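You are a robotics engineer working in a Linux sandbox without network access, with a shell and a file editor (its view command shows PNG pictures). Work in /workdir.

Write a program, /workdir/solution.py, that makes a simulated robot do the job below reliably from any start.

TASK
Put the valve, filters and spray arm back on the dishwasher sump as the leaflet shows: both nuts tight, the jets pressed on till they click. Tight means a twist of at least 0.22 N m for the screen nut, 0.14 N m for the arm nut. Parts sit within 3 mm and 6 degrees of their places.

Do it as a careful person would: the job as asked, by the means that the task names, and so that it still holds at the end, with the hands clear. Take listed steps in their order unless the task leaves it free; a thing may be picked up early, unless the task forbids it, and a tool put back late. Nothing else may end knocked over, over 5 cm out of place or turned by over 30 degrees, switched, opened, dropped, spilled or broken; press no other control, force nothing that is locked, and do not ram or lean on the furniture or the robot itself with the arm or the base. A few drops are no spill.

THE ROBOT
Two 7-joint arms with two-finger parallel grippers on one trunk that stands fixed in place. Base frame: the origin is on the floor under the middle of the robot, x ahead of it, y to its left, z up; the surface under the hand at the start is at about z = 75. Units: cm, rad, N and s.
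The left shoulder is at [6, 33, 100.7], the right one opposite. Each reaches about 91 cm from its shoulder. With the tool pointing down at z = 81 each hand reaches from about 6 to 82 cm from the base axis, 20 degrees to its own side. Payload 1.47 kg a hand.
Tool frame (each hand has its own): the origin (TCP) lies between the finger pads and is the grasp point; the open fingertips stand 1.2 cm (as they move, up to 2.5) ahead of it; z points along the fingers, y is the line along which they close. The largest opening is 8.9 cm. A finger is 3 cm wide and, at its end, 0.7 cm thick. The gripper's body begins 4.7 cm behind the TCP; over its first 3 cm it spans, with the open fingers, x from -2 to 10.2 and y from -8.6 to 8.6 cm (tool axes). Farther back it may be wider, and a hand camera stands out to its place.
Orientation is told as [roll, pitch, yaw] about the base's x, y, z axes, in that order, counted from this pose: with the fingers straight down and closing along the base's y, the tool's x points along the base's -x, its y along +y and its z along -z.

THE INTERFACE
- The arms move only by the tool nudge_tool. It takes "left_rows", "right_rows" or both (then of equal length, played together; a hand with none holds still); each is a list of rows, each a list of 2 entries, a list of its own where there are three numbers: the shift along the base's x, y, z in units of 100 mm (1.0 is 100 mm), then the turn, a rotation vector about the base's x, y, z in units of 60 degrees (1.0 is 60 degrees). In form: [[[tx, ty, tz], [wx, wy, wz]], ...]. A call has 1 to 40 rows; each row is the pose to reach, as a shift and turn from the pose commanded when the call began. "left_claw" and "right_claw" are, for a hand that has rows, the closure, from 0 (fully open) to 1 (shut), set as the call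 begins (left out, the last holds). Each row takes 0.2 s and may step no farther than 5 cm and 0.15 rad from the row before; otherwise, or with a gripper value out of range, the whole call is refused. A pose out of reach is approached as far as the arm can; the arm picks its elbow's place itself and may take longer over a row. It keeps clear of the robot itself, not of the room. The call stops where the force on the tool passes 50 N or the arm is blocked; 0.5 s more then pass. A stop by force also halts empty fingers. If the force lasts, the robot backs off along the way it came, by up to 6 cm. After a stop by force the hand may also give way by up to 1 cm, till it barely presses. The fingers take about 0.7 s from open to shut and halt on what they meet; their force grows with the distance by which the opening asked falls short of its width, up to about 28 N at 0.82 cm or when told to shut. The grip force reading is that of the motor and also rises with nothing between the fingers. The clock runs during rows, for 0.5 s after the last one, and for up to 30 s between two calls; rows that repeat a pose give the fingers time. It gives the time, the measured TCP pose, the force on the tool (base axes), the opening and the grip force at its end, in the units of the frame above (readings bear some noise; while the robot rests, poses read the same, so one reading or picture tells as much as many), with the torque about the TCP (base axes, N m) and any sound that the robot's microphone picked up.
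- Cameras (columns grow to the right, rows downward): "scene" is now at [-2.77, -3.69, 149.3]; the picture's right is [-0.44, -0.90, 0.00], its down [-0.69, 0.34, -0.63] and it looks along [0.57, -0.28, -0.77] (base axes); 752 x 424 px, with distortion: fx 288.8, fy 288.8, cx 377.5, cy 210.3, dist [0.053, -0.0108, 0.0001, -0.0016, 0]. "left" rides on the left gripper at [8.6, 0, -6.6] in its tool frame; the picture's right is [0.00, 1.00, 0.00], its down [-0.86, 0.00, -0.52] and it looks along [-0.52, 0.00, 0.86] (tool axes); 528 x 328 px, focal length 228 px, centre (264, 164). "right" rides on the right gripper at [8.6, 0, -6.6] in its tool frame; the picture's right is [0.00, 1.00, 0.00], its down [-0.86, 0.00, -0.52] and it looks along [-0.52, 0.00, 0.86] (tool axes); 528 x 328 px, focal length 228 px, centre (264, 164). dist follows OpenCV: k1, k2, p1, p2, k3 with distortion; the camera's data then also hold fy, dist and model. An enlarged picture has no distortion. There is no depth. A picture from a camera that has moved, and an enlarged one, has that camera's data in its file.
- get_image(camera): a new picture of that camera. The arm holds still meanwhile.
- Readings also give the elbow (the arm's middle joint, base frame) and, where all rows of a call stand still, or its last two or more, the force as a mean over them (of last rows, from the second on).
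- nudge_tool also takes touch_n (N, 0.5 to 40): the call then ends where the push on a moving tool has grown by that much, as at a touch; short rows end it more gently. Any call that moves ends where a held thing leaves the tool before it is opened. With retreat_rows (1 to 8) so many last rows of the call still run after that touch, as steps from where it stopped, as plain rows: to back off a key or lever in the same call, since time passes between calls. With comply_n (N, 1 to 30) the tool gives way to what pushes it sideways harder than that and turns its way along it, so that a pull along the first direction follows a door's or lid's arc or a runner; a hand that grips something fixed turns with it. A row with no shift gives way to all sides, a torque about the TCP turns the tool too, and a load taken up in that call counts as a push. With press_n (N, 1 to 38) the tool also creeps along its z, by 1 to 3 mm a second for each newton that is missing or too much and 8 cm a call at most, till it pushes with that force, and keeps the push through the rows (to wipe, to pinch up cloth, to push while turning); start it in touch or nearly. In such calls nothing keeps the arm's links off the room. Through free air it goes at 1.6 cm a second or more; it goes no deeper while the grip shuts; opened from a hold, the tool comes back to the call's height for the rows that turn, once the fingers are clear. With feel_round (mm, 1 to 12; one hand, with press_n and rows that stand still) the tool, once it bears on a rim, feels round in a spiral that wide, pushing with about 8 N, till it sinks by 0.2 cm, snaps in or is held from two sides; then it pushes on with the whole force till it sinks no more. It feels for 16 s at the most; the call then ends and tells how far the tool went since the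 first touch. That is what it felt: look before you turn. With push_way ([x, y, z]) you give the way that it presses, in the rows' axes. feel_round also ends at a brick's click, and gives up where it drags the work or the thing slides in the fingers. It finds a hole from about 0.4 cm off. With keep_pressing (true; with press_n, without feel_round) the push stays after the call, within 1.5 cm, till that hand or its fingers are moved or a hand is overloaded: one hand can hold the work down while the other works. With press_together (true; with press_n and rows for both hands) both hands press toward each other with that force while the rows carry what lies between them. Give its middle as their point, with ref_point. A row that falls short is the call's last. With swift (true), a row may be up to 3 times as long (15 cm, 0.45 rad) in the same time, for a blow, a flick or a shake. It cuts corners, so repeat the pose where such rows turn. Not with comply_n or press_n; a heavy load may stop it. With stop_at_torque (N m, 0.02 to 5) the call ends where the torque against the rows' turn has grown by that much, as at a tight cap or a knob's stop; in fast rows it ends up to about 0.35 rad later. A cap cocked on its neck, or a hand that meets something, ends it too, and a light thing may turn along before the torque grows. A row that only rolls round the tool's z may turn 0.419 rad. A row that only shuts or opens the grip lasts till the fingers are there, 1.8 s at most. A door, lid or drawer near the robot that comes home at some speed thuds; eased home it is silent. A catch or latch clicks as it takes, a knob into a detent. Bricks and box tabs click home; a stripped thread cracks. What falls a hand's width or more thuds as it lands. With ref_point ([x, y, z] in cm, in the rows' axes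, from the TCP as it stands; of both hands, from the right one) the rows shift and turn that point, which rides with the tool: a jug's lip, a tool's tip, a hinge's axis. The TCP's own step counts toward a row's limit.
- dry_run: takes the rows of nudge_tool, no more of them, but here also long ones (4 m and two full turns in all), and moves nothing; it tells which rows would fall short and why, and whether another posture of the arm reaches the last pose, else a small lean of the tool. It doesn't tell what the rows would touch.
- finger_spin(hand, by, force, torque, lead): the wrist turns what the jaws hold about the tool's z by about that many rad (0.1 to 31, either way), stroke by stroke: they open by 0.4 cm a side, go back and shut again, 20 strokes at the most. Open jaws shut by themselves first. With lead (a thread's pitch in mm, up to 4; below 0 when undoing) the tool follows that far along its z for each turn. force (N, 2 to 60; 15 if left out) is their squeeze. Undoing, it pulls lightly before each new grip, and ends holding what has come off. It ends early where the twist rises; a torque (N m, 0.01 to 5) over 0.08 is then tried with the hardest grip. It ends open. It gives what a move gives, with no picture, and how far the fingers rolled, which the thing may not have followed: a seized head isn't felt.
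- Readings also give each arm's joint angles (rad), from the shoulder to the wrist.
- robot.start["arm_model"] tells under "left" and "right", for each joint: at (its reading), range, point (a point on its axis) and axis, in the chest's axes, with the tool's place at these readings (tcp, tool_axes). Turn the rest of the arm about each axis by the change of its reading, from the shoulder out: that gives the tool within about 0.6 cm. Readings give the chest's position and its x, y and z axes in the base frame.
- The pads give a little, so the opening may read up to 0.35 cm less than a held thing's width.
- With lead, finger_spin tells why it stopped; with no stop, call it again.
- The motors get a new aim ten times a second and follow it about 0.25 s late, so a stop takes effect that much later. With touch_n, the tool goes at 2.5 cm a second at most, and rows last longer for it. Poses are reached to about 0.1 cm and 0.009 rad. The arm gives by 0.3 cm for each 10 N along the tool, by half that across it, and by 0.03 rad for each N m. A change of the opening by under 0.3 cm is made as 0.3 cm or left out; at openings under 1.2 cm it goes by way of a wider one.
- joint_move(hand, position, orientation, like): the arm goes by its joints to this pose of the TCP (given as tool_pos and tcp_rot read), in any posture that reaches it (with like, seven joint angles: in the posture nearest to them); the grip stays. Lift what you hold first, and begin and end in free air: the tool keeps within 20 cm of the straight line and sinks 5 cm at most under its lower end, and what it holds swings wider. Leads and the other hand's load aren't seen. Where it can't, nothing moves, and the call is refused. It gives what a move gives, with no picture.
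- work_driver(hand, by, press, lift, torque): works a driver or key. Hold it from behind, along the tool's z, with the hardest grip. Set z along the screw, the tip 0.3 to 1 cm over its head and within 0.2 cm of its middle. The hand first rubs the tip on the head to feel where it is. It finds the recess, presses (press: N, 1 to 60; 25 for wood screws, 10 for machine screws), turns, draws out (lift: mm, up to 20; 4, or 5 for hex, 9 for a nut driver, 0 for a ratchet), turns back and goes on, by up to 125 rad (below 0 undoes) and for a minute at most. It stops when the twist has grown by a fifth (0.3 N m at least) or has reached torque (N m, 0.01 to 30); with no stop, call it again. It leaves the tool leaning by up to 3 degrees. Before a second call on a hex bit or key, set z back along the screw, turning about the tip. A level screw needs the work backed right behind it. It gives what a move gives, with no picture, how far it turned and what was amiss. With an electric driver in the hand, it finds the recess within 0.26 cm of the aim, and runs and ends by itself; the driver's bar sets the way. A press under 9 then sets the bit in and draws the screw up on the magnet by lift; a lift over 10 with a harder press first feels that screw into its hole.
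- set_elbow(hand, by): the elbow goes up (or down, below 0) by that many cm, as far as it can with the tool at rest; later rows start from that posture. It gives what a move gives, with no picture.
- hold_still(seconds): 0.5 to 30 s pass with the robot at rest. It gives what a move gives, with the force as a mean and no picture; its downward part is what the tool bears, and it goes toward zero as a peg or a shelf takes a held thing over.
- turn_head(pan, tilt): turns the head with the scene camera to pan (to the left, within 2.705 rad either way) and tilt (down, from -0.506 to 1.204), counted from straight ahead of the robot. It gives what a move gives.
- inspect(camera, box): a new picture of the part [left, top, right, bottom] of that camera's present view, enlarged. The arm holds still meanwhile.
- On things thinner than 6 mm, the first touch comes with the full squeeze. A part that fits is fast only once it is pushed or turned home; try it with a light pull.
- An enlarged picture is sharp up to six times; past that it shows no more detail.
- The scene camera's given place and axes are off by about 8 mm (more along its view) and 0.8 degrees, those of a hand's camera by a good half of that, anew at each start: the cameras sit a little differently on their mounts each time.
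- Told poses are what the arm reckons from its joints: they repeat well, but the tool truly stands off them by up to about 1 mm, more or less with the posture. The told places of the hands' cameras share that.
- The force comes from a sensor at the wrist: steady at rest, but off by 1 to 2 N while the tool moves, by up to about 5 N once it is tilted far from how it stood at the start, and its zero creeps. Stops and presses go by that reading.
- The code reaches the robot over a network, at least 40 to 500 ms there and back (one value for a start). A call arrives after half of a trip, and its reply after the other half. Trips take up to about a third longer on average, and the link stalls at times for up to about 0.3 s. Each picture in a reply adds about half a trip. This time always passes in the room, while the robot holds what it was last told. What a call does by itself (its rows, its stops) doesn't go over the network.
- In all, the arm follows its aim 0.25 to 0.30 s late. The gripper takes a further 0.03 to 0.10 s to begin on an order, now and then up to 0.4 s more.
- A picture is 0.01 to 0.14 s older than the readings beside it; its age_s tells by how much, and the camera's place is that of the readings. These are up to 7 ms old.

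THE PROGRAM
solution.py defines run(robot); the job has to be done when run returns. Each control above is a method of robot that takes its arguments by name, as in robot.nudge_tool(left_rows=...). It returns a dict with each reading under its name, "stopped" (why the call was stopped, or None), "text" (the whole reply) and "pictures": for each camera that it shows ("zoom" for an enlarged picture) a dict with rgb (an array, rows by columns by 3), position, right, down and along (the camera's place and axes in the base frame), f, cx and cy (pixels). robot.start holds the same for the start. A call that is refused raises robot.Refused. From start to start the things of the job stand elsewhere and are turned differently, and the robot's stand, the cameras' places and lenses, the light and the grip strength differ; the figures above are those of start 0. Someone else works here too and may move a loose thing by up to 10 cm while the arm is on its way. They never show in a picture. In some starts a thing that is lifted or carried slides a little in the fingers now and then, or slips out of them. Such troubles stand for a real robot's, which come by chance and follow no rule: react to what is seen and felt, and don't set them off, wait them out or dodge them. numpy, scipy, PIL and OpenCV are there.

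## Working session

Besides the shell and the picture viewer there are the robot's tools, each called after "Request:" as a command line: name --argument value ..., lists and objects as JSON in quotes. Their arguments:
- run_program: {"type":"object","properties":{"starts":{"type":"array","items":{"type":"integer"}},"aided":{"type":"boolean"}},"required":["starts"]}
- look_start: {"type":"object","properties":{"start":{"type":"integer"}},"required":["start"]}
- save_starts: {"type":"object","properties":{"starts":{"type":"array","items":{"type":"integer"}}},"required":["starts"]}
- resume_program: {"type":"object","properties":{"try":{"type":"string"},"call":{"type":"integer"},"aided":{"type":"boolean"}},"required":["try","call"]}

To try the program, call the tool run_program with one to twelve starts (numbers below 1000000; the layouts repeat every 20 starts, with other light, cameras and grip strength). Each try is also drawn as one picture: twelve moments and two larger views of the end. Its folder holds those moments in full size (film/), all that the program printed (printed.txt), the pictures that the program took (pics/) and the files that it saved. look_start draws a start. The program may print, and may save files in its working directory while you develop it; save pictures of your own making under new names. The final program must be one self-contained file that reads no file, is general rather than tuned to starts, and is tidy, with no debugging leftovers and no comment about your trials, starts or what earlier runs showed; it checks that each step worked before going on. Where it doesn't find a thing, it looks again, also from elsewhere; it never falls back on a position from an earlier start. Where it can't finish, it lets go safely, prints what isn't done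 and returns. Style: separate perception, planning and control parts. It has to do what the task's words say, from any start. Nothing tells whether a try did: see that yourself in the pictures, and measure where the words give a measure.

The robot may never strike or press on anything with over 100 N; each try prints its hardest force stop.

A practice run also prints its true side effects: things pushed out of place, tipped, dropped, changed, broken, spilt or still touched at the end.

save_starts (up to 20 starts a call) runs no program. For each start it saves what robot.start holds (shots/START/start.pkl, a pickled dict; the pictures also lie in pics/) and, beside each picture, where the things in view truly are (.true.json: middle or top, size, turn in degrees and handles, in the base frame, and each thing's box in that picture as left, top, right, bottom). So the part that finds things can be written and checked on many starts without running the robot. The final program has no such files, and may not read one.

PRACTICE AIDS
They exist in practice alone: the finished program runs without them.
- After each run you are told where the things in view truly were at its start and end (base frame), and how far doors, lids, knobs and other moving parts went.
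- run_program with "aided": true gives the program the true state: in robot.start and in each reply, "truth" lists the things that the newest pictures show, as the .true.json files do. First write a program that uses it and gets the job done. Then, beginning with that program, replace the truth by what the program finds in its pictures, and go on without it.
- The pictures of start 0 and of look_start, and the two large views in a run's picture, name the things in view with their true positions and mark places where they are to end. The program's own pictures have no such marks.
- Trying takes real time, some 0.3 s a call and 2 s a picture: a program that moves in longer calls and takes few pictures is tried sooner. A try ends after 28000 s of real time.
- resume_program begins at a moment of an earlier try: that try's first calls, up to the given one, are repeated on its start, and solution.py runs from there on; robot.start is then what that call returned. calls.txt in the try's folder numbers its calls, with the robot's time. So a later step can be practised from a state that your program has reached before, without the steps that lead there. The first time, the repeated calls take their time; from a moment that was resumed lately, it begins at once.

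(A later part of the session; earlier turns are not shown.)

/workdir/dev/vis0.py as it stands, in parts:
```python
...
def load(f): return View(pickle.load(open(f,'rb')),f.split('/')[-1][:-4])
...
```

```bash
cd /workdir; cat dev/vis0.py; cat dev/ba1.py; cat dev/x4.py; cat dev/sheet.py; cat dev/lay.py
```

```text
import numpy as np, cv2, pickle
from scipy.optimize import least_squares
from scipy import ndimage
def rodr(w): return cv2.Rodrigues(np.asarray(w,float))[0]
class View:
    def __init__(s,p,name=''):
        s.name=name
        s.rgb=p['rgb']; s.f=p['f']; s.c=np.array([p['cx'],p['cy']])-0.5
        s.R=np.column_stack([p['right'],p['down'],p['along']]); s.t=np.array(p['position'],float)
        s.img=cv2.GaussianBlur(np.sqrt(s.rgb.astype(np.float32)+4),(0,0),1.0)
    def pose(s,m): return s.R@rodr(m[3:]), s.t+s.R@m[:3]
    def proj(s,X,m):
        R,t=s.pose(m); d=(X-t)@R
        return s.c+s.f*d[...,:2]/d[...,2:]
    def back(s,uv,z,m):
        R,t=s.pose(m); uv=np.asarray(uv,float)
        d=np.concatenate([(uv-s.c)/s.f,np.ones(uv.shape[:-1]+(1,))],-1)@R.T
        return t+d*((z-t[2])/d[...,2:])
    def edges(s,uv,n,rng,sig=None):
        k=np.arange(-rng-2,rng+2.01,0.5); tg=np.stack([-n[:,1],n[:,0]],1)
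        pr=0
        for a in(-2,0,2):
            P=(uv+a*tg)[:,None]+k[None,:,None]*n[:,None]
            pr=pr+cv2.remap(s.img,P[...,0].astype(np.float32),P[...,1].astype(np.float32),cv2.INTER_LINEAR,borderMode=cv2.BORDER_REPLICATE)/3
        g=np.linalg.norm(pr[:,4:]-pr[:,:-4],axis=2)/2; kk=k[2:-2]
        pk=(g[:,1:-1]>=g[:,:-2])&(g[:,1:-1]>g[:,2:])
        sc=np.where(pk,g[:,1:-1]*np.exp(-0.5*(kk[1:-1]/(sig or rng))**2),0); i=sc.argmax(1)+1; r=np.arange(len(i))
        a,b,c=g[r,i-1],g[r,i],g[r,i+1]
        off=kk[i]+0.5*np.clip(0.5*(a-c)/np.minimum(a-2*b+c,-1e-6),-1,1)
        H,W=s.img.shape[:2]
        ok=(sc.max(1)>0.05)&(uv[:,0]>3)&(uv[:,0]<W-4)&(uv[:,1]>3)&(uv[:,1]<H-4)
        return uv+off[:,None]*n,ok,b
def circ(c,r,th): return np.asarray(c)+r*np.stack([np.cos(th),np.sin(th),0*th],1)
def load(f): return View(pickle.load(open(f,'rb')),f.split('/')[-1][:-4])
def rect(v,c,z,m,half,s):
    a=(np.arange(int(2*half*s))+0.5)/s-half
    X,Y=np.meshgrid(a,-a); P=np.stack([X+c[0],Y+c[1],0*X+z],-1)
    u=v.proj(P,m).astype(np.float32)
    return cv2.remap(v.rgb,u[...,0],u[...,1],cv2.INTER_CUBIC)
import sys; sys.path.insert(0,'dev')
from vis0 import *
np.set_printoptions(precision=3,suppress=True,linewidth=160)
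D='runs/006_start5/'
N=72; TH=(np.arange(N)+.5)*2*np.pi/N
def turned(prof,lines,at,eye):
    prof=np.array(prof,float); P=[];Tn=[]
    e=eye-at; a=np.arctan2(e[1],e[0]); rho=np.hypot(e[0],e[1])
    for i in lines:
        P.append(circ([0,0,prof[i,1]],prof[i,0],TH)); Tn.append(circ([0,0,0],1,TH+np.pi/2))
    for i in lines:
        if i+1 in lines and prof[i+1,1]-prof[i,1]>0.3:
            (r0,z0),(r1,z1)=prof[i],prof[i+1]
            c=np.clip((r0+(r1-r0)*(e[2]-z0)/(z1-z0))/rho,-1,1)
            for sg in(-1,1):
                th=a+sg*np.arccos(c); u=np.linspace(.1,.9,16)[:,None]
                A=np.array([r0*np.cos(th),r0*np.sin(th),z0]);B=np.array([r1*np.cos(th),r1*np.sin(th),z1])
                P.append(A+u*(B-A)); Tn.append(np.tile((B-A)/np.linalg.norm(B-A),(16,1)))
    return np.vstack(P)+at,np.vstack(Tn)
def visible(prof,at,P,eye):
    prof=np.array(prof,float); lo=prof.min(0)*[0,1]; S=200
    im=np.zeros((int((prof[:,1].max()-lo[1])*S)+9,int(prof[:,0].max()*S)+9),np.uint8)
    cv2.fillPoly(im,[np.round((prof-lo)*S).astype(np.int32)+[0,3]],1); im=cv2.erode(im,np.ones((5,5),np.uint8))
    d=eye-P; d/=np.linalg.norm(d,axis=1)[:,None]
    s=np.r_[.04,.08,.13,np.arange(.2,9,.15)]
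    Q=P[:,None]+s[None,:,None]*d[:,None]-at
    r=np.clip(np.round(np.hypot(Q[...,0],Q[...,1])*S).astype(int),0,im.shape[1]-1); z=np.clip(np.round((Q[...,2]-lo[1])*S).astype(int)+3,0,im.shape[0]-1)
    return ~im[z,r].any(1)
G=dict(top=80.0,wx=56,wy=-30,wr=3.05,wc=.1,hx=70.5,hy=-27,hr=1.1,hc=.1,px=64.6,py=-30,pr=1.0,pc=.1,ptop=87.8,br=1.35,bz=82,bc=.1,
 vx=37.5,vy=-18.4,vr=1.0,vh=2.55,vc=.15,vz=75, jx=39.9,jy=-13.1,jr=1.0,jh=.9,jt=1.5,jr2=.4,jr3=.2,jz=75,
 rx=36.4,ry=-36.2,rr=1.8,ri=1.05,rc=.08,rh=.8,rz=75, fx=44.4,fy=-27.7,fr=2.9,fi=2.5,fc=.08,fh=5.6,fz=75,cx=33.9,cy=-24.4,cr=2.4,ci=2.0,ch=5.0,cz=75,
 m0=-.324,m1=.449,m2=.03,m3=-.004,m4=.01,m5=-.002)
def models(g):
    return dict(
     well=([(g['wr']+g['wc'],g['top']),(g['wr'],g['top']-g['wc']),(g['wr'],75),(9,75),(9,g['top'])],[0,1],[g['wx'],g['wy'],0]),
     hole=([(g['hr']+g['hc'],g['top']),(g['hr'],g['top']-g['hc']),(g['hr'],75),(9,75),(9,g['top'])],[0,1],[g['hx'],g['hy'],0]),
     post=([(0,g['top']),(g['br'],g['top']),(g['br'],g['bz']-g['bc']),(g['br']-g['bc'],g['bz']),(g['pr'],g['bz']),(g['pr'],g['ptop']-g['pc']),(g['pr']-g['pc'],g['ptop']),(0,g['ptop'])],[1,2,3,4,5,6],[g['px'],g['py'],0]),
     valve=([(0,0),(g['vr'],0),(g['vr'],g['vh']-g['vc']),(g['vr']-g['vc'],g['vh']),(0,g['vh'])],[1,2,3],[g['vx'],g['vy'],g['vz']]),
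     jet=([(0,0),(g['jr'],0),(g['jr'],g['jh']),(g['jr2'],g['jt']),(g['jr3'],g['jt']),(0,g['jt'])],[1,2,3,4],[g['jx'],g['jy'],g['jz']]),
     ring=([(g['rr'],0),(g['rr'],g['rh']),(g['ri']+g['rc'],g['rh']),(g['ri'],g['rh']-g['rc']),(g['ri'],0)],[0,1,2,3],[g['rx'],g['ry'],g['rz']]),
     fine=([(0,0),(g['fr'],0),(g['fr'],g['fh']),(g['fi']+g['fc'],g['fh']),(g['fi'],g['fh']-g['fc']),(g['fi'],.3),(0,.3)],[2,3,4],[g['fx'],g['fy'],g['fz']]),
     coarse=([(0,0),(g['cr'],0),(g['cr'],g['ch']),(g['ci'],g['ch']),(g['ci'],.3),(0,.3)],[1,2,3],[g['cx'],g['cy'],g['cz']]),
    )
V=[(load(D+f'b_{i}_{k}.pkl'),k) for i in range(8) for k in('well','post','hole')]
for k,n in(('valve','check_valve'),('jet','spray_jet'),('ring','thrust_ring'),('fine','fine_filter'),('coarse','coarse_filter')):
    V+=[(load(D+f'p_{n}_{j}.pkl'),k) for j in range(3)]
keys=list(G); x0=np.array([G[k] for k in keys],float); x=x0.copy()
def pts(v,k,g,M):
    m=np.array([g[f'm{i}'] for i in range(6)]); prof,lines,at=M[k]; eye=v.pose(m)[1]
    P,Tn=turned(prof,lines,np.array(at),eye); return P,Tn,m,eye
for it,rng in enumerate((25,16,10,8,6,4,4,3,3)):
    g=dict(zip(keys,x)); M=models(g); obs=[]
    for v,k in V:
        P,Tn,m,eye=pts(v,k,g,M); vis=visible(M[k][0],np.array(M[k][2]),P,eye)
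        u=v.proj(P,m); t=v.proj(P+.01*Tn,m)-u; n=np.stack([t[:,1],-t[:,0]],1)/np.linalg.norm(t,axis=1)[:,None]
        e,ok,b=v.edges(u,n,rng,rng*.6); ok&=vis&(b>.1)
        obs.append((ok,e[ok],n[ok],np.minimum(b[ok],.5)*2))
    free=np.array([it>=2 or k[0]=='m' or k[1:] in 'xy' or k in('top','ptop') for k in keys])
    def res(y,per=False):
        xx=x.copy(); xx[free]=y; g=dict(zip(keys,xx)); M=models(g); out=[]
        for (v,k),(ok,e,n,w) in zip(V,obs):
            P,_,m,_=pts(v,k,g,M); r=((v.proj(P[ok],m)-e)*n).sum(1); out.append(r if per else r*w)
        if per: return out
        return np.concatenate(out+[(xx-x0)*1.0,(xx-x0)[[k[1:]=='z' and k!='bz' for k in keys]]*10])
    x[free]=least_squares(res,x[free],loss='soft_l1',f_scale=max(1,rng/6),max_nfev=6).x
print({k:round(float(a),3) for k,a in zip(keys,x)})
print([(v.name,round(float(np.median(abs(r))),2)) for (v,k),r in zip(V,res(x[free],True))])
pickle.dump(dict(zip(keys,x)),open('dev/g5.pkl','wb'))
g=dict(zip(keys,x)); M=models(g); ims=[]
for v,k in V[3:6]+V[18:21]+V[24::3]+V[26::3]:
    P,Tn,m,eye=pts(v,k,g,M); vis=visible(M[k][0],np.array(M[k][2]),P,eye); im=(255*(v.rgb[...,::-1]/255)**.7).astype(np.uint8).copy()
    for u in v.proj(P[vis],m): cv2.circle(im,tuple(np.round(u*16).astype(int)),14,(255,255,0),-1,cv2.LINE_AA,4)
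    ims.append(im[:,64:464])
cv2.imwrite('pics/a.png',np.vstack([np.hstack(ims[i:i+4]) for i in range(0,16,4)]))
def run(robot):
    L = Arm(robot,'left'); A = Arm(robot,'right')
    D={'pics':{}}
    def keep(n,z):
        z=dict(z); z['tcp']=np.array(A.last['right_tool_pos']); z['rpy']=np.array(A.last['right_tcp_rot']); z['w']=A.last['right_opening']; D['pics'][n]=z
    robot.nudge_tool(left_rows=L.rows([35,28,112],down(0),n=10), right_rows=A.rows([*A.p[:2],114],down(0),n=10))
    truth={}
    for i,(p,R) in enumerate([([42,-44,110],down(180)),([42,-20,110],down(180)),([58,-32,110],down(180,20)),([78,-28,106],down(180,35))]):
        jmove(A,p,R); o=robot.get_image(camera='right'); keep(f'sv{i}',o['pictures']['right'])
        for t in o['truth']+robot.start['truth']: truth[(t['name'],tuple(t['centre']))]=t
    D['truth']=list(truth.values())
    s=[t for t in D['truth'] if t['name']=='dishwasher sump'][0]['centre']; post=np.array([s[0]+2.5,s[1]+2.15,0])
    sc=[t for t in D['truth'] if t['name']=='filter screen'][0]
    a=np.radians(sc['yaw']); c=np.array(sc['centre']); h=c-5.5*np.array([np.cos(a),np.sin(a),0])
    jmove(A,[min(h[0]-6,83),h[1],97],down(180,35)); keep('screen',zoom_at(robot,A,c,1.5)); keep('screen2',zoom_at(robot,A,h,2.5))
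    F={'well':(post+[-8.75,0,81.2],3.5),'post':(post+[0,0,87],5),'hole':(post+[5.5,3.2,81.2],6)}
    jmove(A,post+[-2,0,104],down(180))
    for i,(d,R) in enumerate([([-2,0,104],down(180)),([-2,0,96],down(300)),([-2,0,96],down(180)),([-2,0,96],down(60)),([-2,3,97],down(100,25)),([-2,0,97],down(180,25))]):
        jmove(A,post+d,R)
        for k,(X,zm) in F.items(): keep(f'c{i}_{k}',zoom_at(robot,A,X,zm))
    jmove(A,post+[-10,0,104],down(180))
    for i,t in enumerate(D['truth']):
        if t['name'] in('dishwasher sump','dishwasher leaflet','filter screen'): continue
        c=np.array(t['centre']); yaw=290 if c[1]<-36 and c[0]>34 else 180; R=down(yaw); p=np.array([c[0],c[1],t['foot_top_z'][1]+11])
        if c[0]>75: R=down(180,30); p=p-[5,0,0]
        try:
            if yaw==290 or (A.p[1]<-36 and A.p[0]>34):
                go(A,[*A.p[:2],110]); jmove(A,[*p[:2],110],R)
            else:
                go(A,[*A.p[:2],98]); jmove(A,[*p[:2],98],R)
        except robot.Refused as e: print('refused',t['name'],p,str(e)[:150]); continue
        o=go(A,p,R)
        if np.linalg.norm(A.p-p)>.2: print('short',p,A.p,o['right_joint angles'])
        keep(f'p{i}',zoom_at(robot,A,c,1.3 if t['name']=='spray arm' else 5 if t['size'][0]<3 else 3.5 if t['size'][0]<4.5 else 2.7))
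    go(A,[*A.p[:2],110]); o=robot.get_image(camera='right'); D['end']=o['truth']
    pickle.dump(D,open('data.pkl','wb'))
import sys,cv2,numpy as np,os
out,cols,scale=sys.argv[1],int(sys.argv[2]),float(sys.argv[3])
ims=[]
for f in sys.argv[4:]:
    im=cv2.imread(f)
    if im is None: continue
    W,H=int(528*scale),int(328*scale)
    s=min(W/im.shape[1],H/im.shape[0])
    im=cv2.resize(im,None,fx=s,fy=s,interpolation=cv2.INTER_AREA)
    c=np.zeros((H,W,3),np.uint8); c[:im.shape[0],:im.shape[1]]=im[:H,:W]
    cv2.putText(c,os.path.basename(f)[:-4],(3,12),0,0.4,(0,255,255),1)
    ims.append(c)
while len(ims)%cols: ims.append(np.zeros_like(ims[0]))
cv2.imwrite(out,np.vstack([np.hstack(ims[i:i+cols]) for i in range(0,len(ims),cols)]))
import json,glob,pickle,numpy as np,cv2
for s in range(20):
    th={}
    for c in ['scene','right','left']:
        for t in json.load(open(f'shots/{s}/pics/000_{c}.true.json'))['things']:
            th[(t['name'],tuple(t['centre']))]=t
    d=pickle.load(open(f'shots/{s}/start.pkl','rb'))
    print('---',s,d['left_tool_pos'],d['right_tool_pos'],d['head pan, tilt'],d['chest position'])
    for k in sorted(th):
        t=th[k]; print('  ',t['name'],t['centre'],t['size'],t['yaw'],t['tilt'],t['foot_top_z'],{a:b for a,b in t.items() if a not in('name','centre','size','yaw','tilt','foot_top_z','box')} or '')
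```

```bash
cd /workdir; cat > dev/show13.py <<'E'
import pickle,sys,cv2,numpy as np
def sheet(ims,cols,out,scale=1):
    ims=[cv2.resize(i,None,fx=scale,fy=scale,interpolation=cv2.INTER_AREA) if scale!=1 else i for i in ims]
    while len(ims)%cols: ims.append(np.zeros_like(ims[0]))
    cv2.imwrite(out,np.vstack([np.hstack(ims[i:i+cols]) for i in range(0,len(ims),cols)])[...,::-1])
if __name__=='__main__':
    ims=[]
    for s in sys.argv[1].split(','):
        D=pickle.load(open(f'runs/013_start{s}/data.pkl','rb'))
        for k in sys.argv[2].split(','):
            ims.append(D['pics'][k]['rgb'])
    sheet(ims,int(sys.argv[3]),'pics/a.png',float(sys.argv[4]))
E
python3 dev/show13.py 0,3,6,9 sv0,sv1,sv2,sv3 4 0.9
```

```text
(no output)
```

View /workdir/pics/a.png

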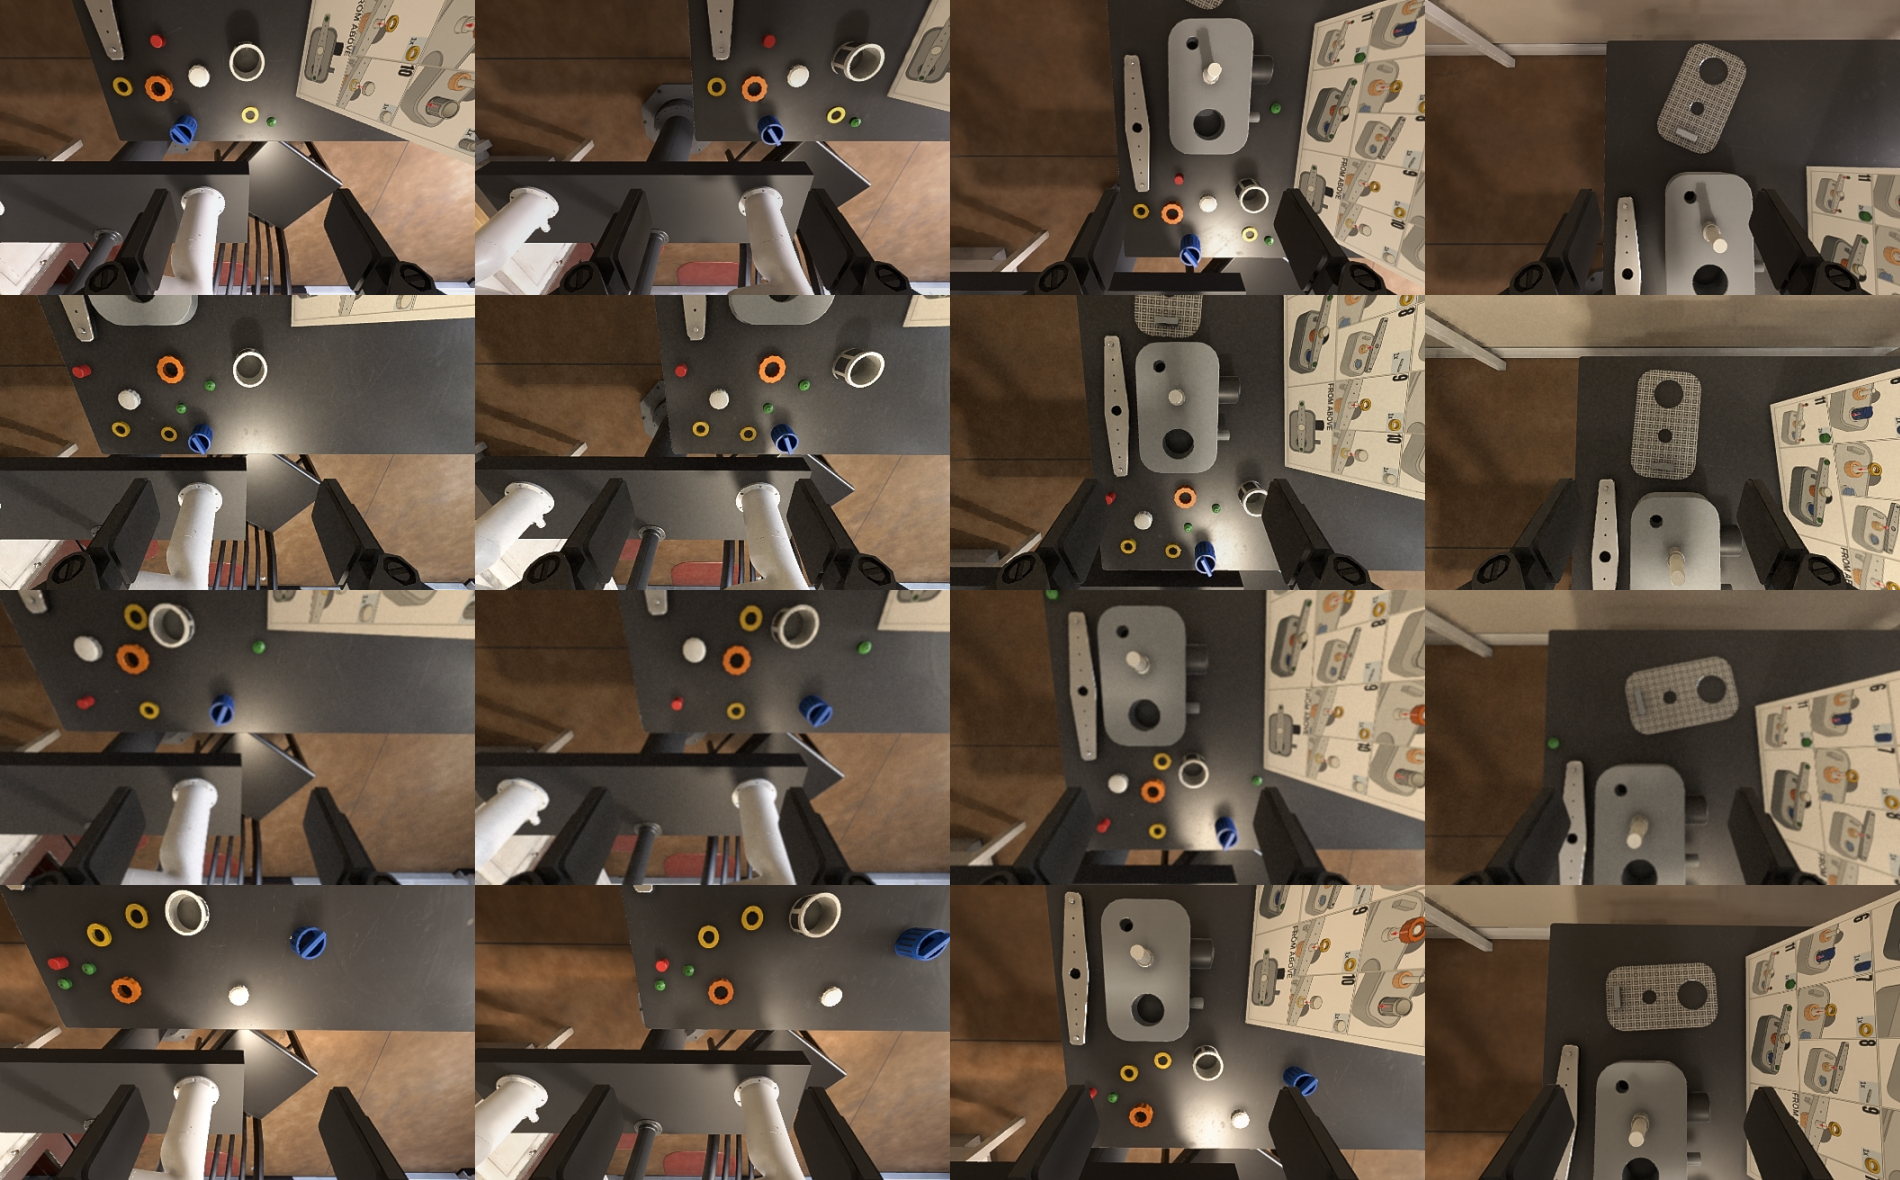

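View /workdir/start0/pics/000_scene.png

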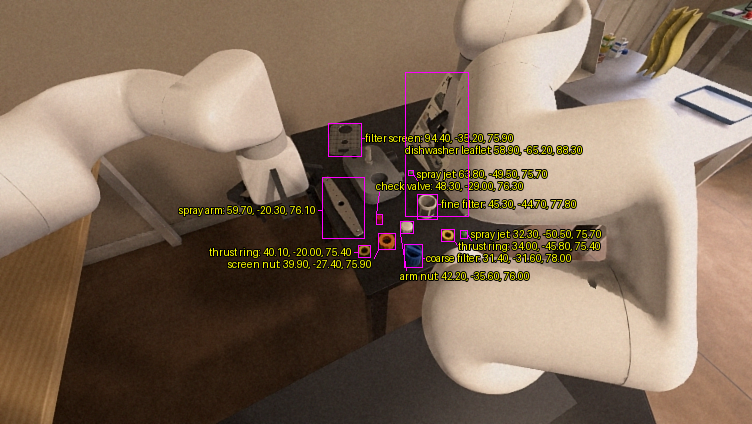

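```bash
cd /workdir; python3 dev/sheet.py pics/a.png 4 0.9 runs/007_start5/{h_valve,h_valve2,s_valve,h_scr}.png runs/008_start5/{s_screen,h_snut,h_snut2}.png runs/010_start5/{s_snut,h_fine,h_fine2,s_fine,h_coarse,h_coarse2,s_coarse,h_ring,s_ring,h_arm,h_anut}.png runs/012_start5/{h_jet,s_jet,h_jet2,s_jet2}.png; ls runs/012_start5 runs/011_start5
```

```text
runs/011_start5:
calls.txt
film
film.png
pics
printed.txt
solution.py

runs/012_start5:
calls.txt
film
film.png
h_jet.pkl
h_jet.png
h_jet2.pkl
h_jet2.png
pics
printed.txt
s_jet.pkl
s_jet.png
s_jet2.pkl
s_jet2.png
solution.py
```

View /workdir/pics/a.png

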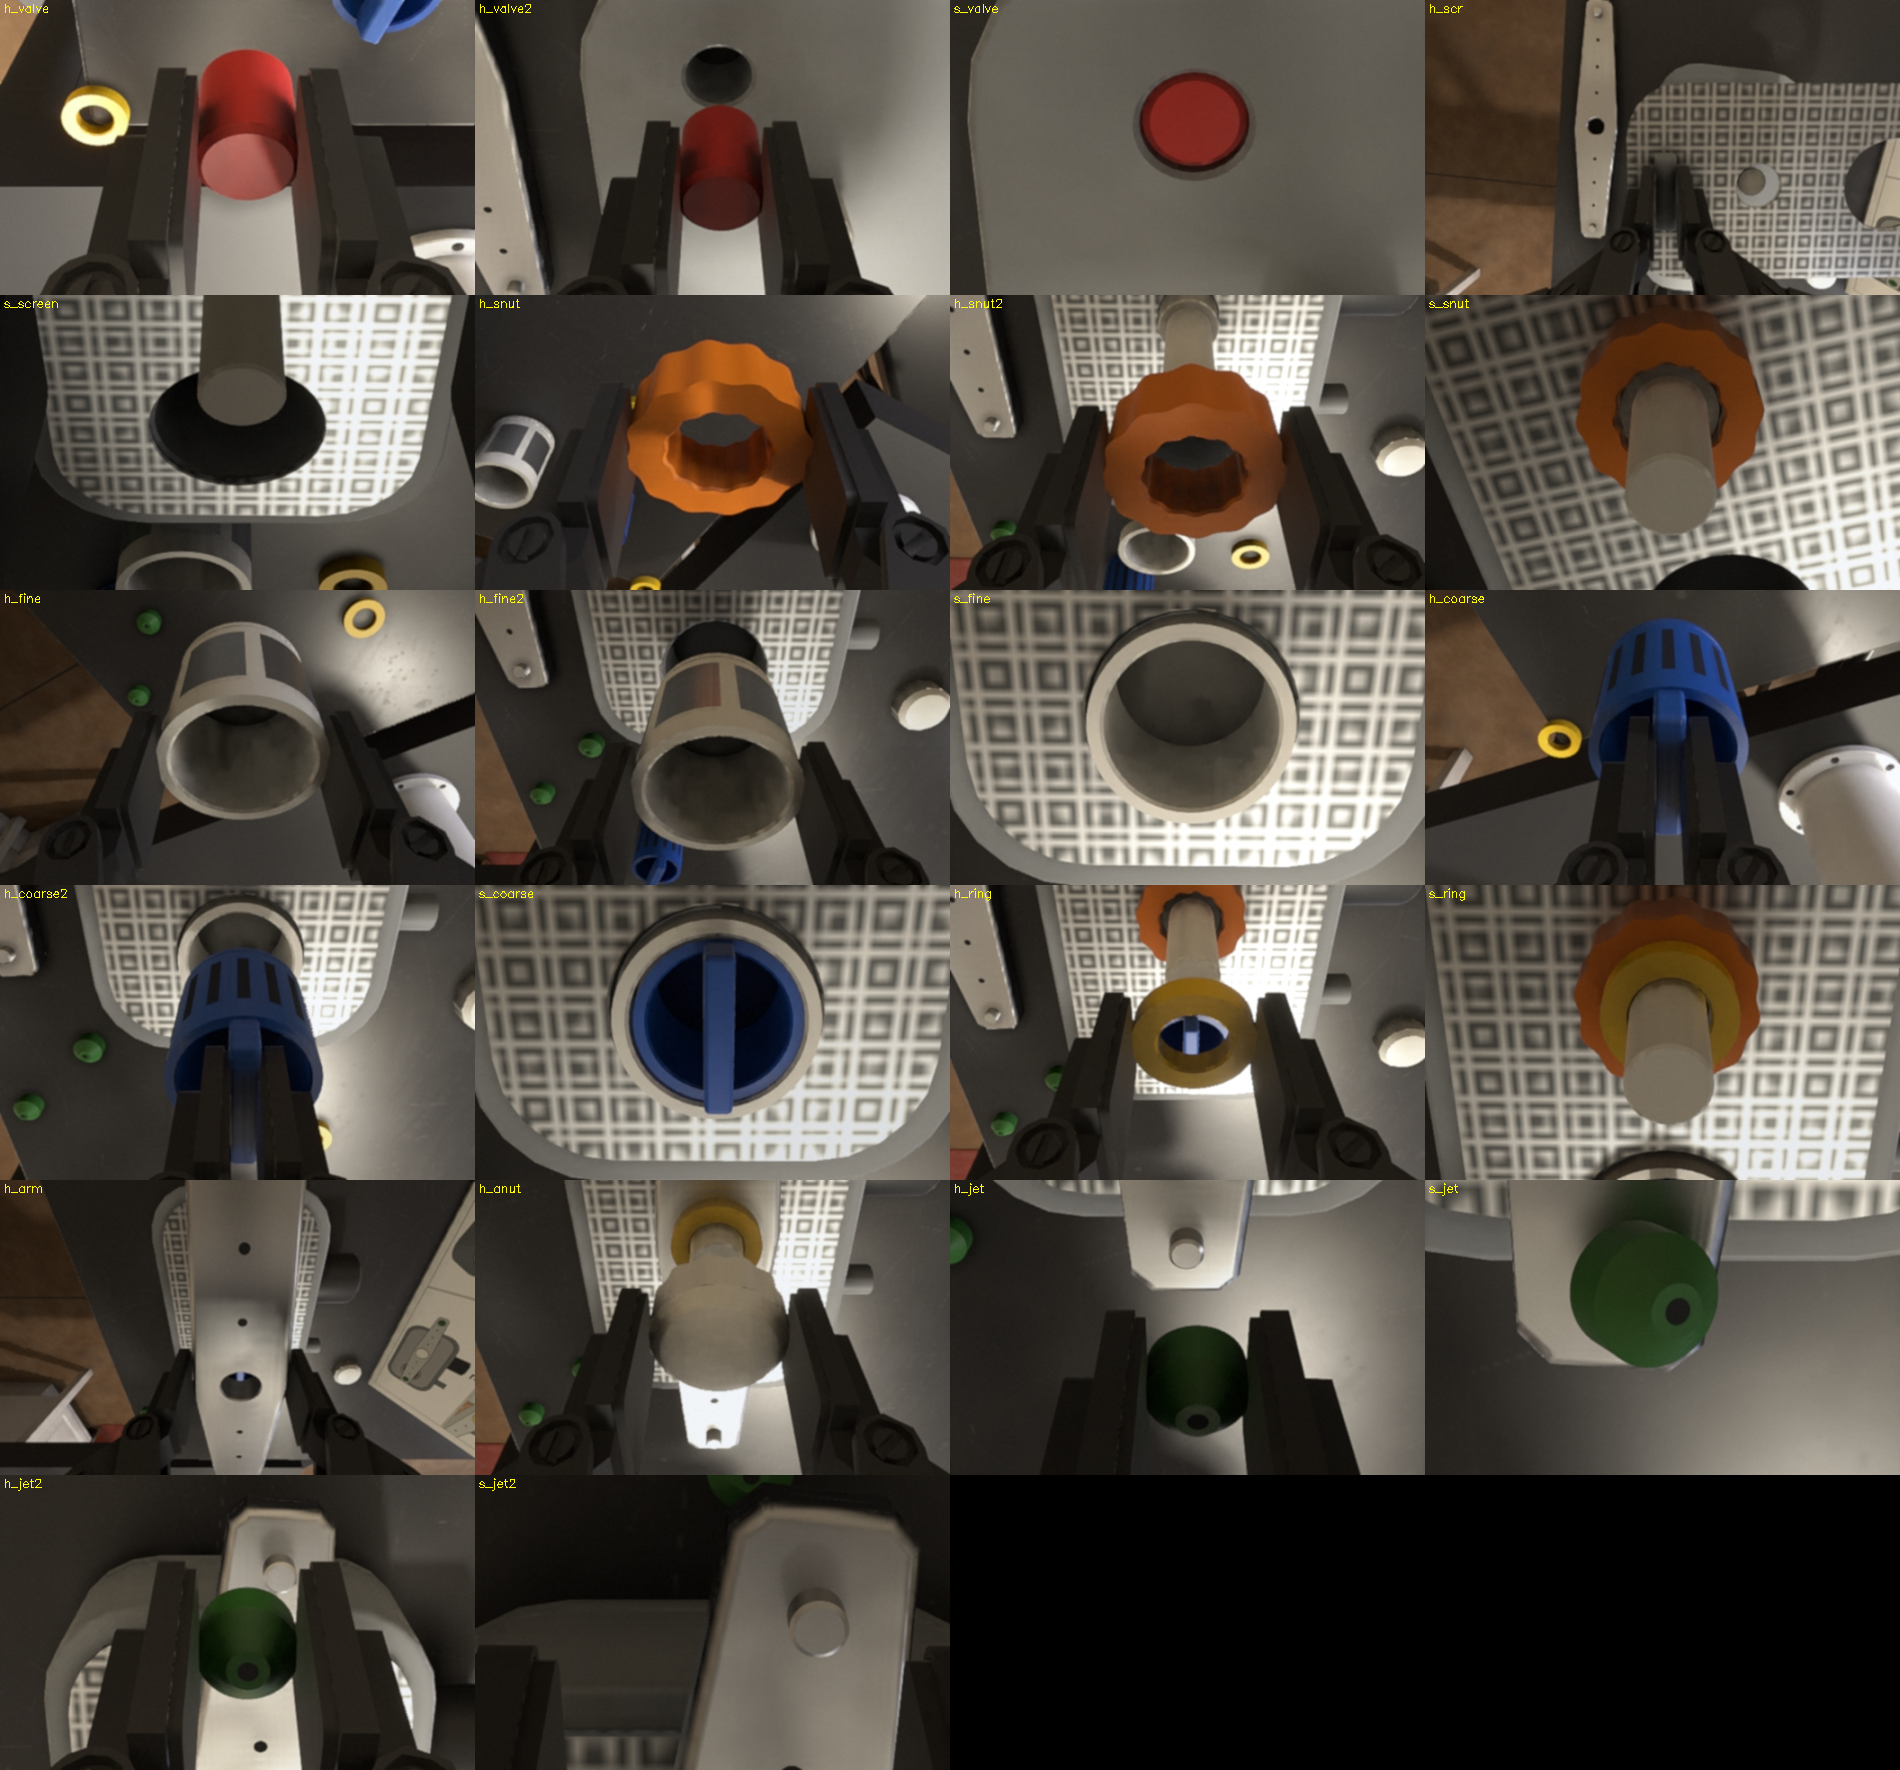

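```bash
cd /workdir; cat > dev/show13b.py <<'E'
import pickle,sys,cv2,numpy as np
sys.path.insert(0,'dev')
from show13 import sheet
ims=[]
for name in sys.argv[1].split(','):
  for s in range(12):
    D=pickle.load(open(f'runs/013_start{s}/data.pkl','rb'))
    for i,t in enumerate(D['truth']):
        if t['name']==name and f'p{i}' in D['pics']:
            ims.append(D['pics'][f'p{i}']['rgb'][:,100:428]); break
sheet(ims,6,'pics/a.png',float(sys.argv[2]))
E
python3 dev/show13b.py "arm nut,screen nut,fine filter" 0.95
```

```text
(no output)
```

View /workdir/pics/a.png

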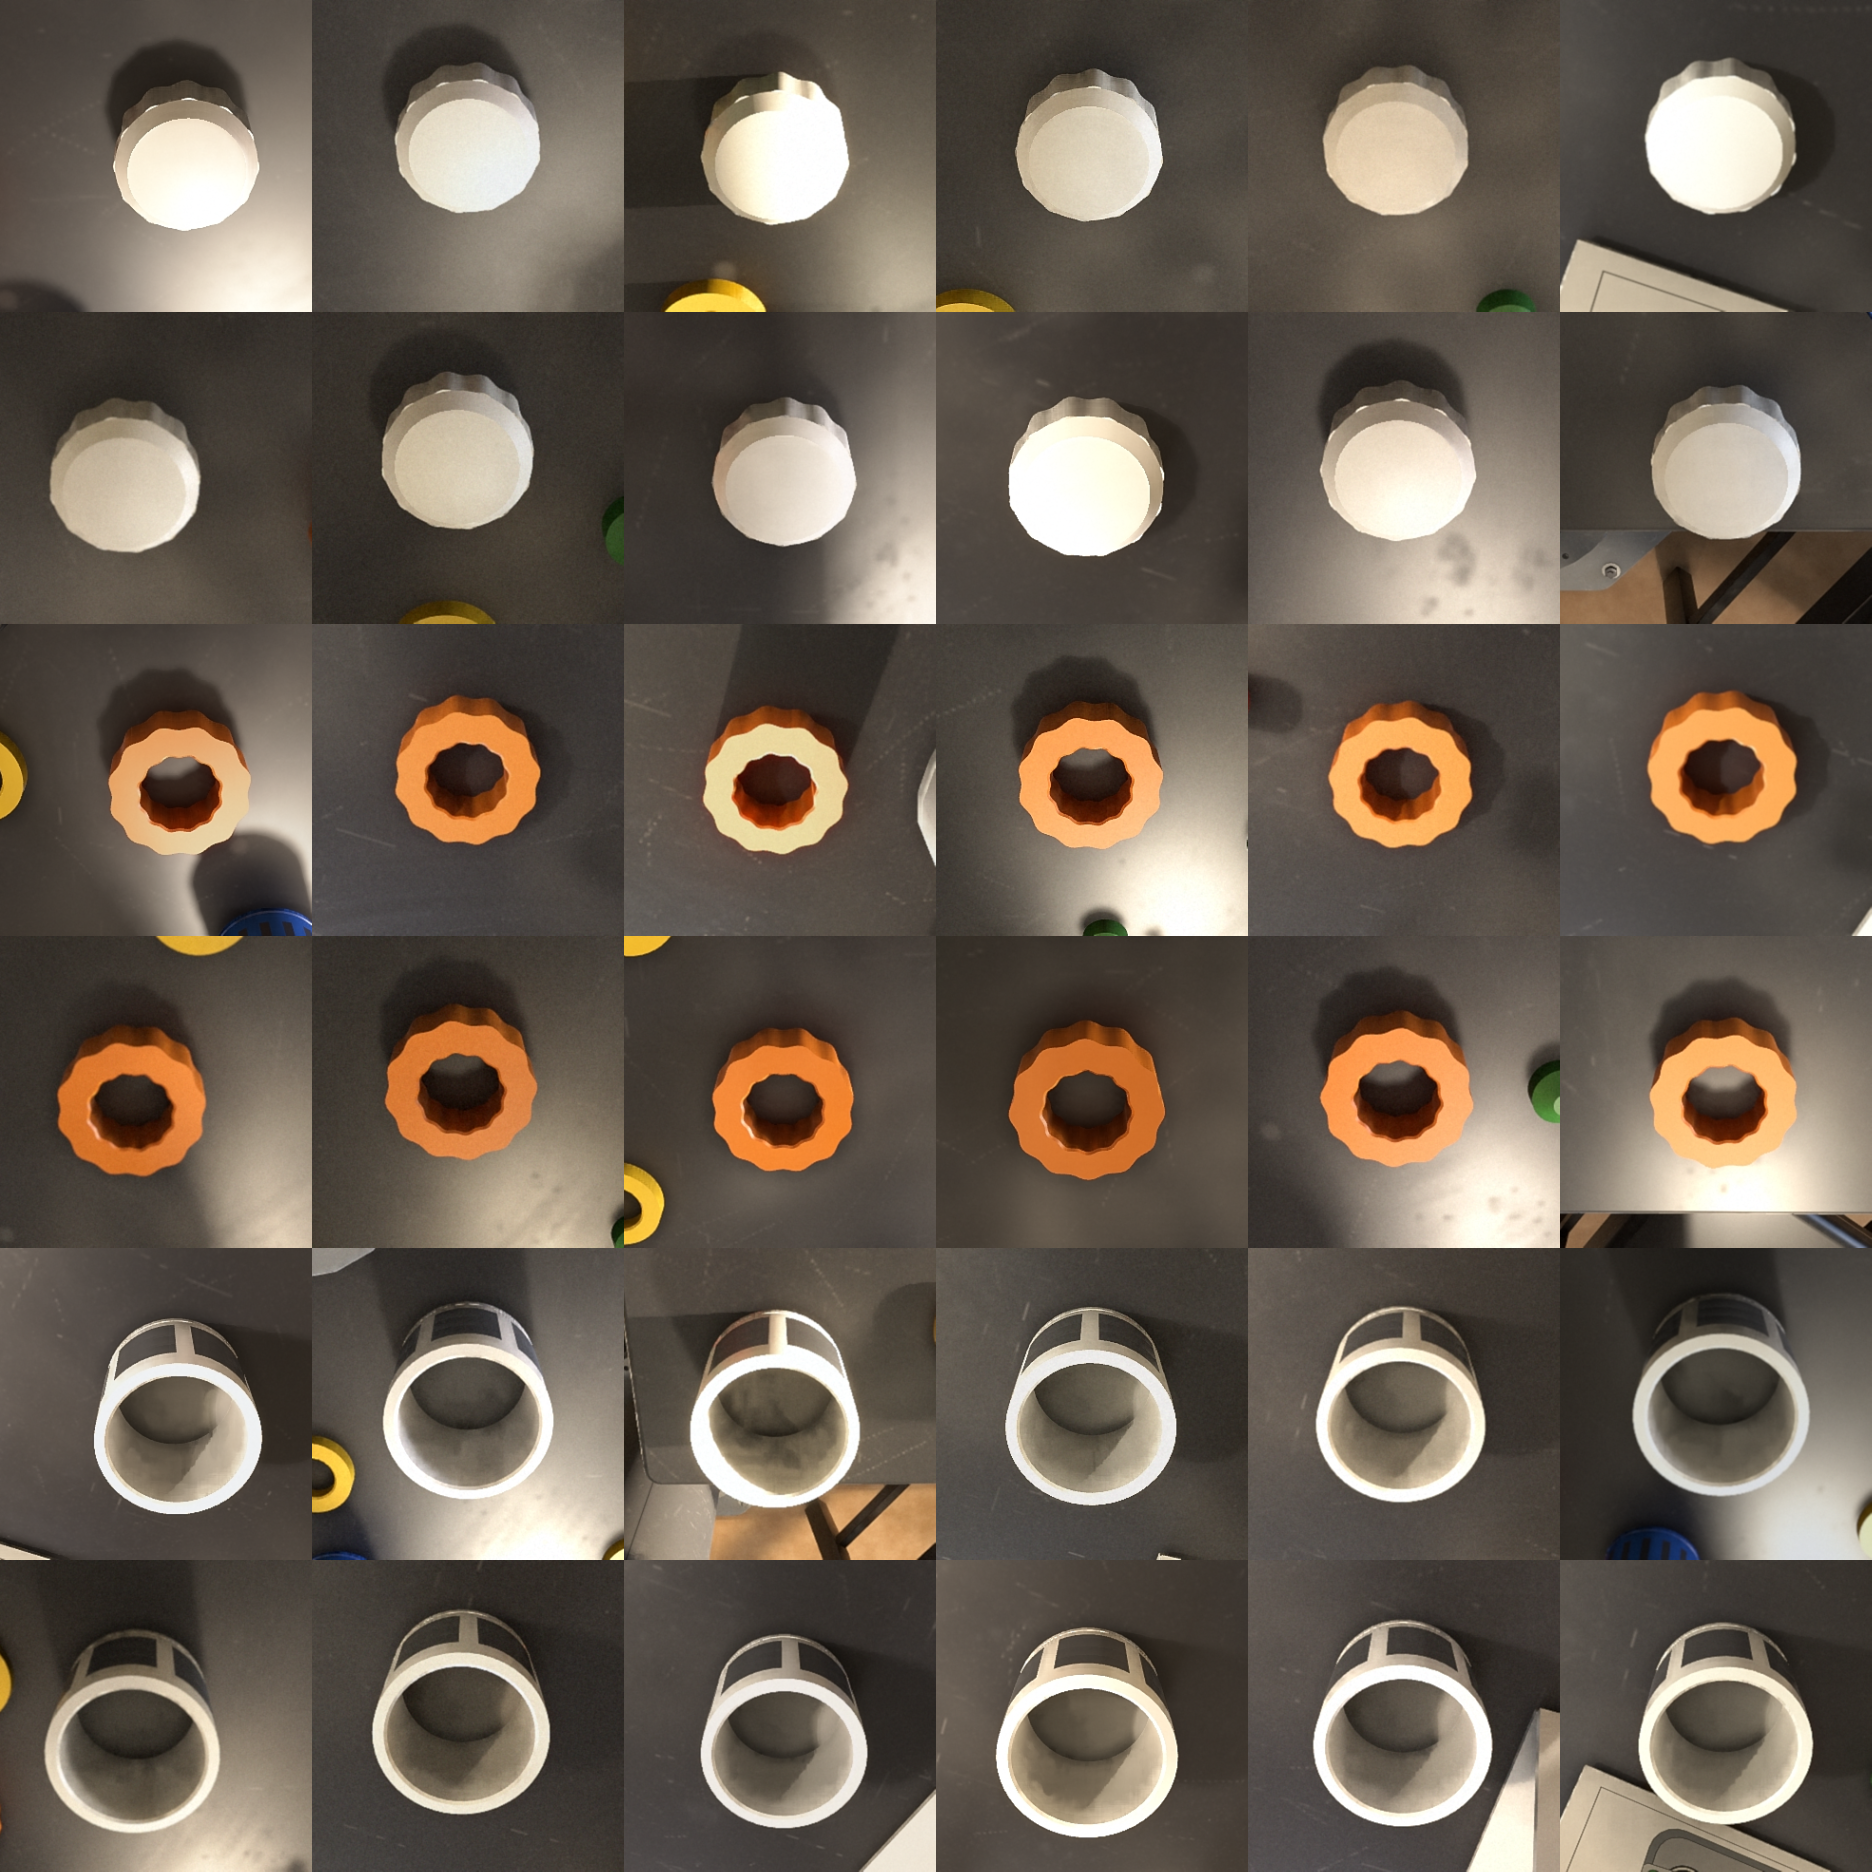

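```bash
cd /workdir; cat > dev/lay2.py <<'E'
import json,numpy as np,collections
sz=collections.defaultdict(set)
def things(s):
    th={}
    for c in ['scene','right','left']:
        for t in json.load(open(f'/workdir/shots/{s}/pics/000_{c}.true.json'))['things']:
            th[(t['name'],tuple(t['centre']))]=t
    return list(th.values())
if __name__=='__main__':
  for s in range(20):
    T=things(s); line=f'{s:2d} '
    for t in T:
        sz[t['name']].add(tuple(t['size']))
    for t in T:
        if t['name']=='filter screen':
            a=np.radians(t['yaw']); tab=np.array(t['centre'][:2])-8.55*np.array([np.cos(a),np.sin(a)])
            line+=f"screen {t['centre'][:2]} yaw {t['yaw']} tab {tab.round(1)} "
    for n in('dishwasher sump','dishwasher leaflet','spray arm'):
        for t in T:
            if t['name']==n: line+=f"{n[-5:]} {t['centre'][:2]} {t['yaw']} "
    print(line,len(T))
  for k,v in sz.items(): print(k,v)
E
python3 dev/lay2.py
```

```text
 0 screen [94.4, -35.2] yaw -24.0 tab [ 86.6 -31.7] aflet [58.9, -65.2] 179.0 y arm [59.7, -20.3] -178.0  12
 1 screen [93.0, -28.8] yaw 8.0 tab [ 84.5 -30. ]  sump [67.0, -27.2] -180.0 aflet [75.1, -50.2] -174.0 y arm [67.7, -12.7] -179.0  13
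 2 screen [90.7, -34.4] yaw -75.0 tab [ 88.5 -26.1]  sump [67.0, -32.2] -180.0 y arm [67.0, -17.0] 180.0  12
 3 screen [87.6, -28.5] yaw -5.0 tab [ 79.1 -27.8]  sump [62.0, -32.2] -180.0 aflet [71.4, -61.1] -175.0 y arm [62.0, -17.0] 180.0  13
 4 screen [93.3, -32.1] yaw 32.0 tab [ 86.  -36.6]  sump [67.0, -27.2] -180.0 y arm [62.8, -10.7] -175.0  12
 5 screen [84.4, -32.8] yaw -84.0 tab [ 83.5 -24.3]  sump [62.0, -32.2] -180.0 aflet [68.0, -61.9] 178.0 y arm [66.6, -15.4] -177.0  13
 6 screen [92.9, -32.8] yaw -79.0 tab [ 91.3 -24.4]  sump [67.0, -27.2] -180.0 aflet [70.1, -58.5] -177.0 y arm [65.2, -11.9] 180.0  13
 7 screen [85.8, -31.8] yaw 96.0 tab [ 86.7 -40.3]  sump [62.0, -32.2] -180.0 aflet [73.9, -61.7] -159.0 y arm [61.1, -17.8] -179.0  13
 8 screen [88.5, -33.3] yaw 35.0 tab [ 81.5 -38.2]  sump [62.0, -32.2] -180.0 aflet [63.1, -61.0] 166.0 y arm [60.7, -16.6] 176.0  13
 9 screen [91.7, -28.2] yaw -87.0 tab [ 91.3 -19.7]  sump [67.0, -27.2] -180.0 y arm [67.4, -10.1] 177.0  12
10 screen [88.8, -38.3] yaw 73.0 tab [ 86.3 -46.5] aflet [62.6, -66.6] -176.0 y arm [60.2, -21.4] -178.0  12
11 screen [94.1, -24.2] yaw -21.0 tab [ 86.1 -21.1]  sump [67.0, -27.2] -180.0 y arm [64.3, -11.5] 176.0  12
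12 screen [93.3, -28.1] yaw 76.0 tab [ 91.2 -36.4] y arm [66.3, -12.3] 177.0  11
13 screen [90.8, -26.3] yaw -84.0 tab [ 89.9 -17.8]  sump [67.0, -27.2] -180.0 aflet [70.7, -57.4] 177.0 y arm [66.5, -10.8] 178.0  13
14 screen [93.4, -30.8] yaw -86.0 tab [ 92.8 -22.3]  sump [67.0, -37.2] -180.0 aflet [65.1, -59.6] 179.0 y arm [68.4, -22.0] 177.0  13
15 screen [87.0, -35.8] yaw 105.0 tab [ 89.2 -44.1]  sump [62.0, -37.2] -180.0 y arm [59.8, -21.0] 179.0  12
16 screen [93.0, -30.5] yaw -66.0 tab [ 89.5 -22.7]  sump [67.0, -27.2] -180.0 aflet [65.8, -58.3] 175.0 y arm [69.4, -11.3] 178.0  13
17 screen [91.7, -23.1] yaw 77.0 tab [ 89.8 -31.4]  sump [67.0, -27.2] -180.0 aflet [70.9, -56.6] -180.0 y arm [65.6, -11.2] 173.0  13
18 screen [87.7, -31.2] yaw 97.0 tab [ 88.7 -39.7]  sump [62.0, -32.2] -180.0 aflet [72.4, -61.5] 170.0 y arm [63.2, -15.9] 5.0  13
19 screen [87.7, -26.4] yaw -87.0 tab [ 87.3 -17.9]  sump [62.0, -32.2] -180.0 aflet [69.7, -61.7] -161.0 y arm [63.7, -15.0] 178.0  13
check valve {(2.0, 2.0, 2.6)}
filter screen {(22.0, 13.0, 1.9)}
fine filter {(5.8, 5.8, 5.6)}
coarse filter {(4.8, 4.8, 6.0)}
thrust ring {(3.6, 3.6, 0.8)}
spray arm {(29.0, 5.2, 2.3)}
screen nut {(5.0, 5.0, 1.8)}
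arm nut {(4.0, 4.0, 2.0)}
spray jet {(2.0, 2.0, 1.5)}
dishwasher leaflet {(42.0, 19.3, 26.5)}
dishwasher sump {(24.0, 19.3, 12.8)}
```

```bash
cd /workdir; python3 dev/show13.py 0,2,6 screen,screen2,c0_well,c2_post,c2_hole,c4_well,c4_post,c4_hole 4 0.9
```

```text
(no output)
```

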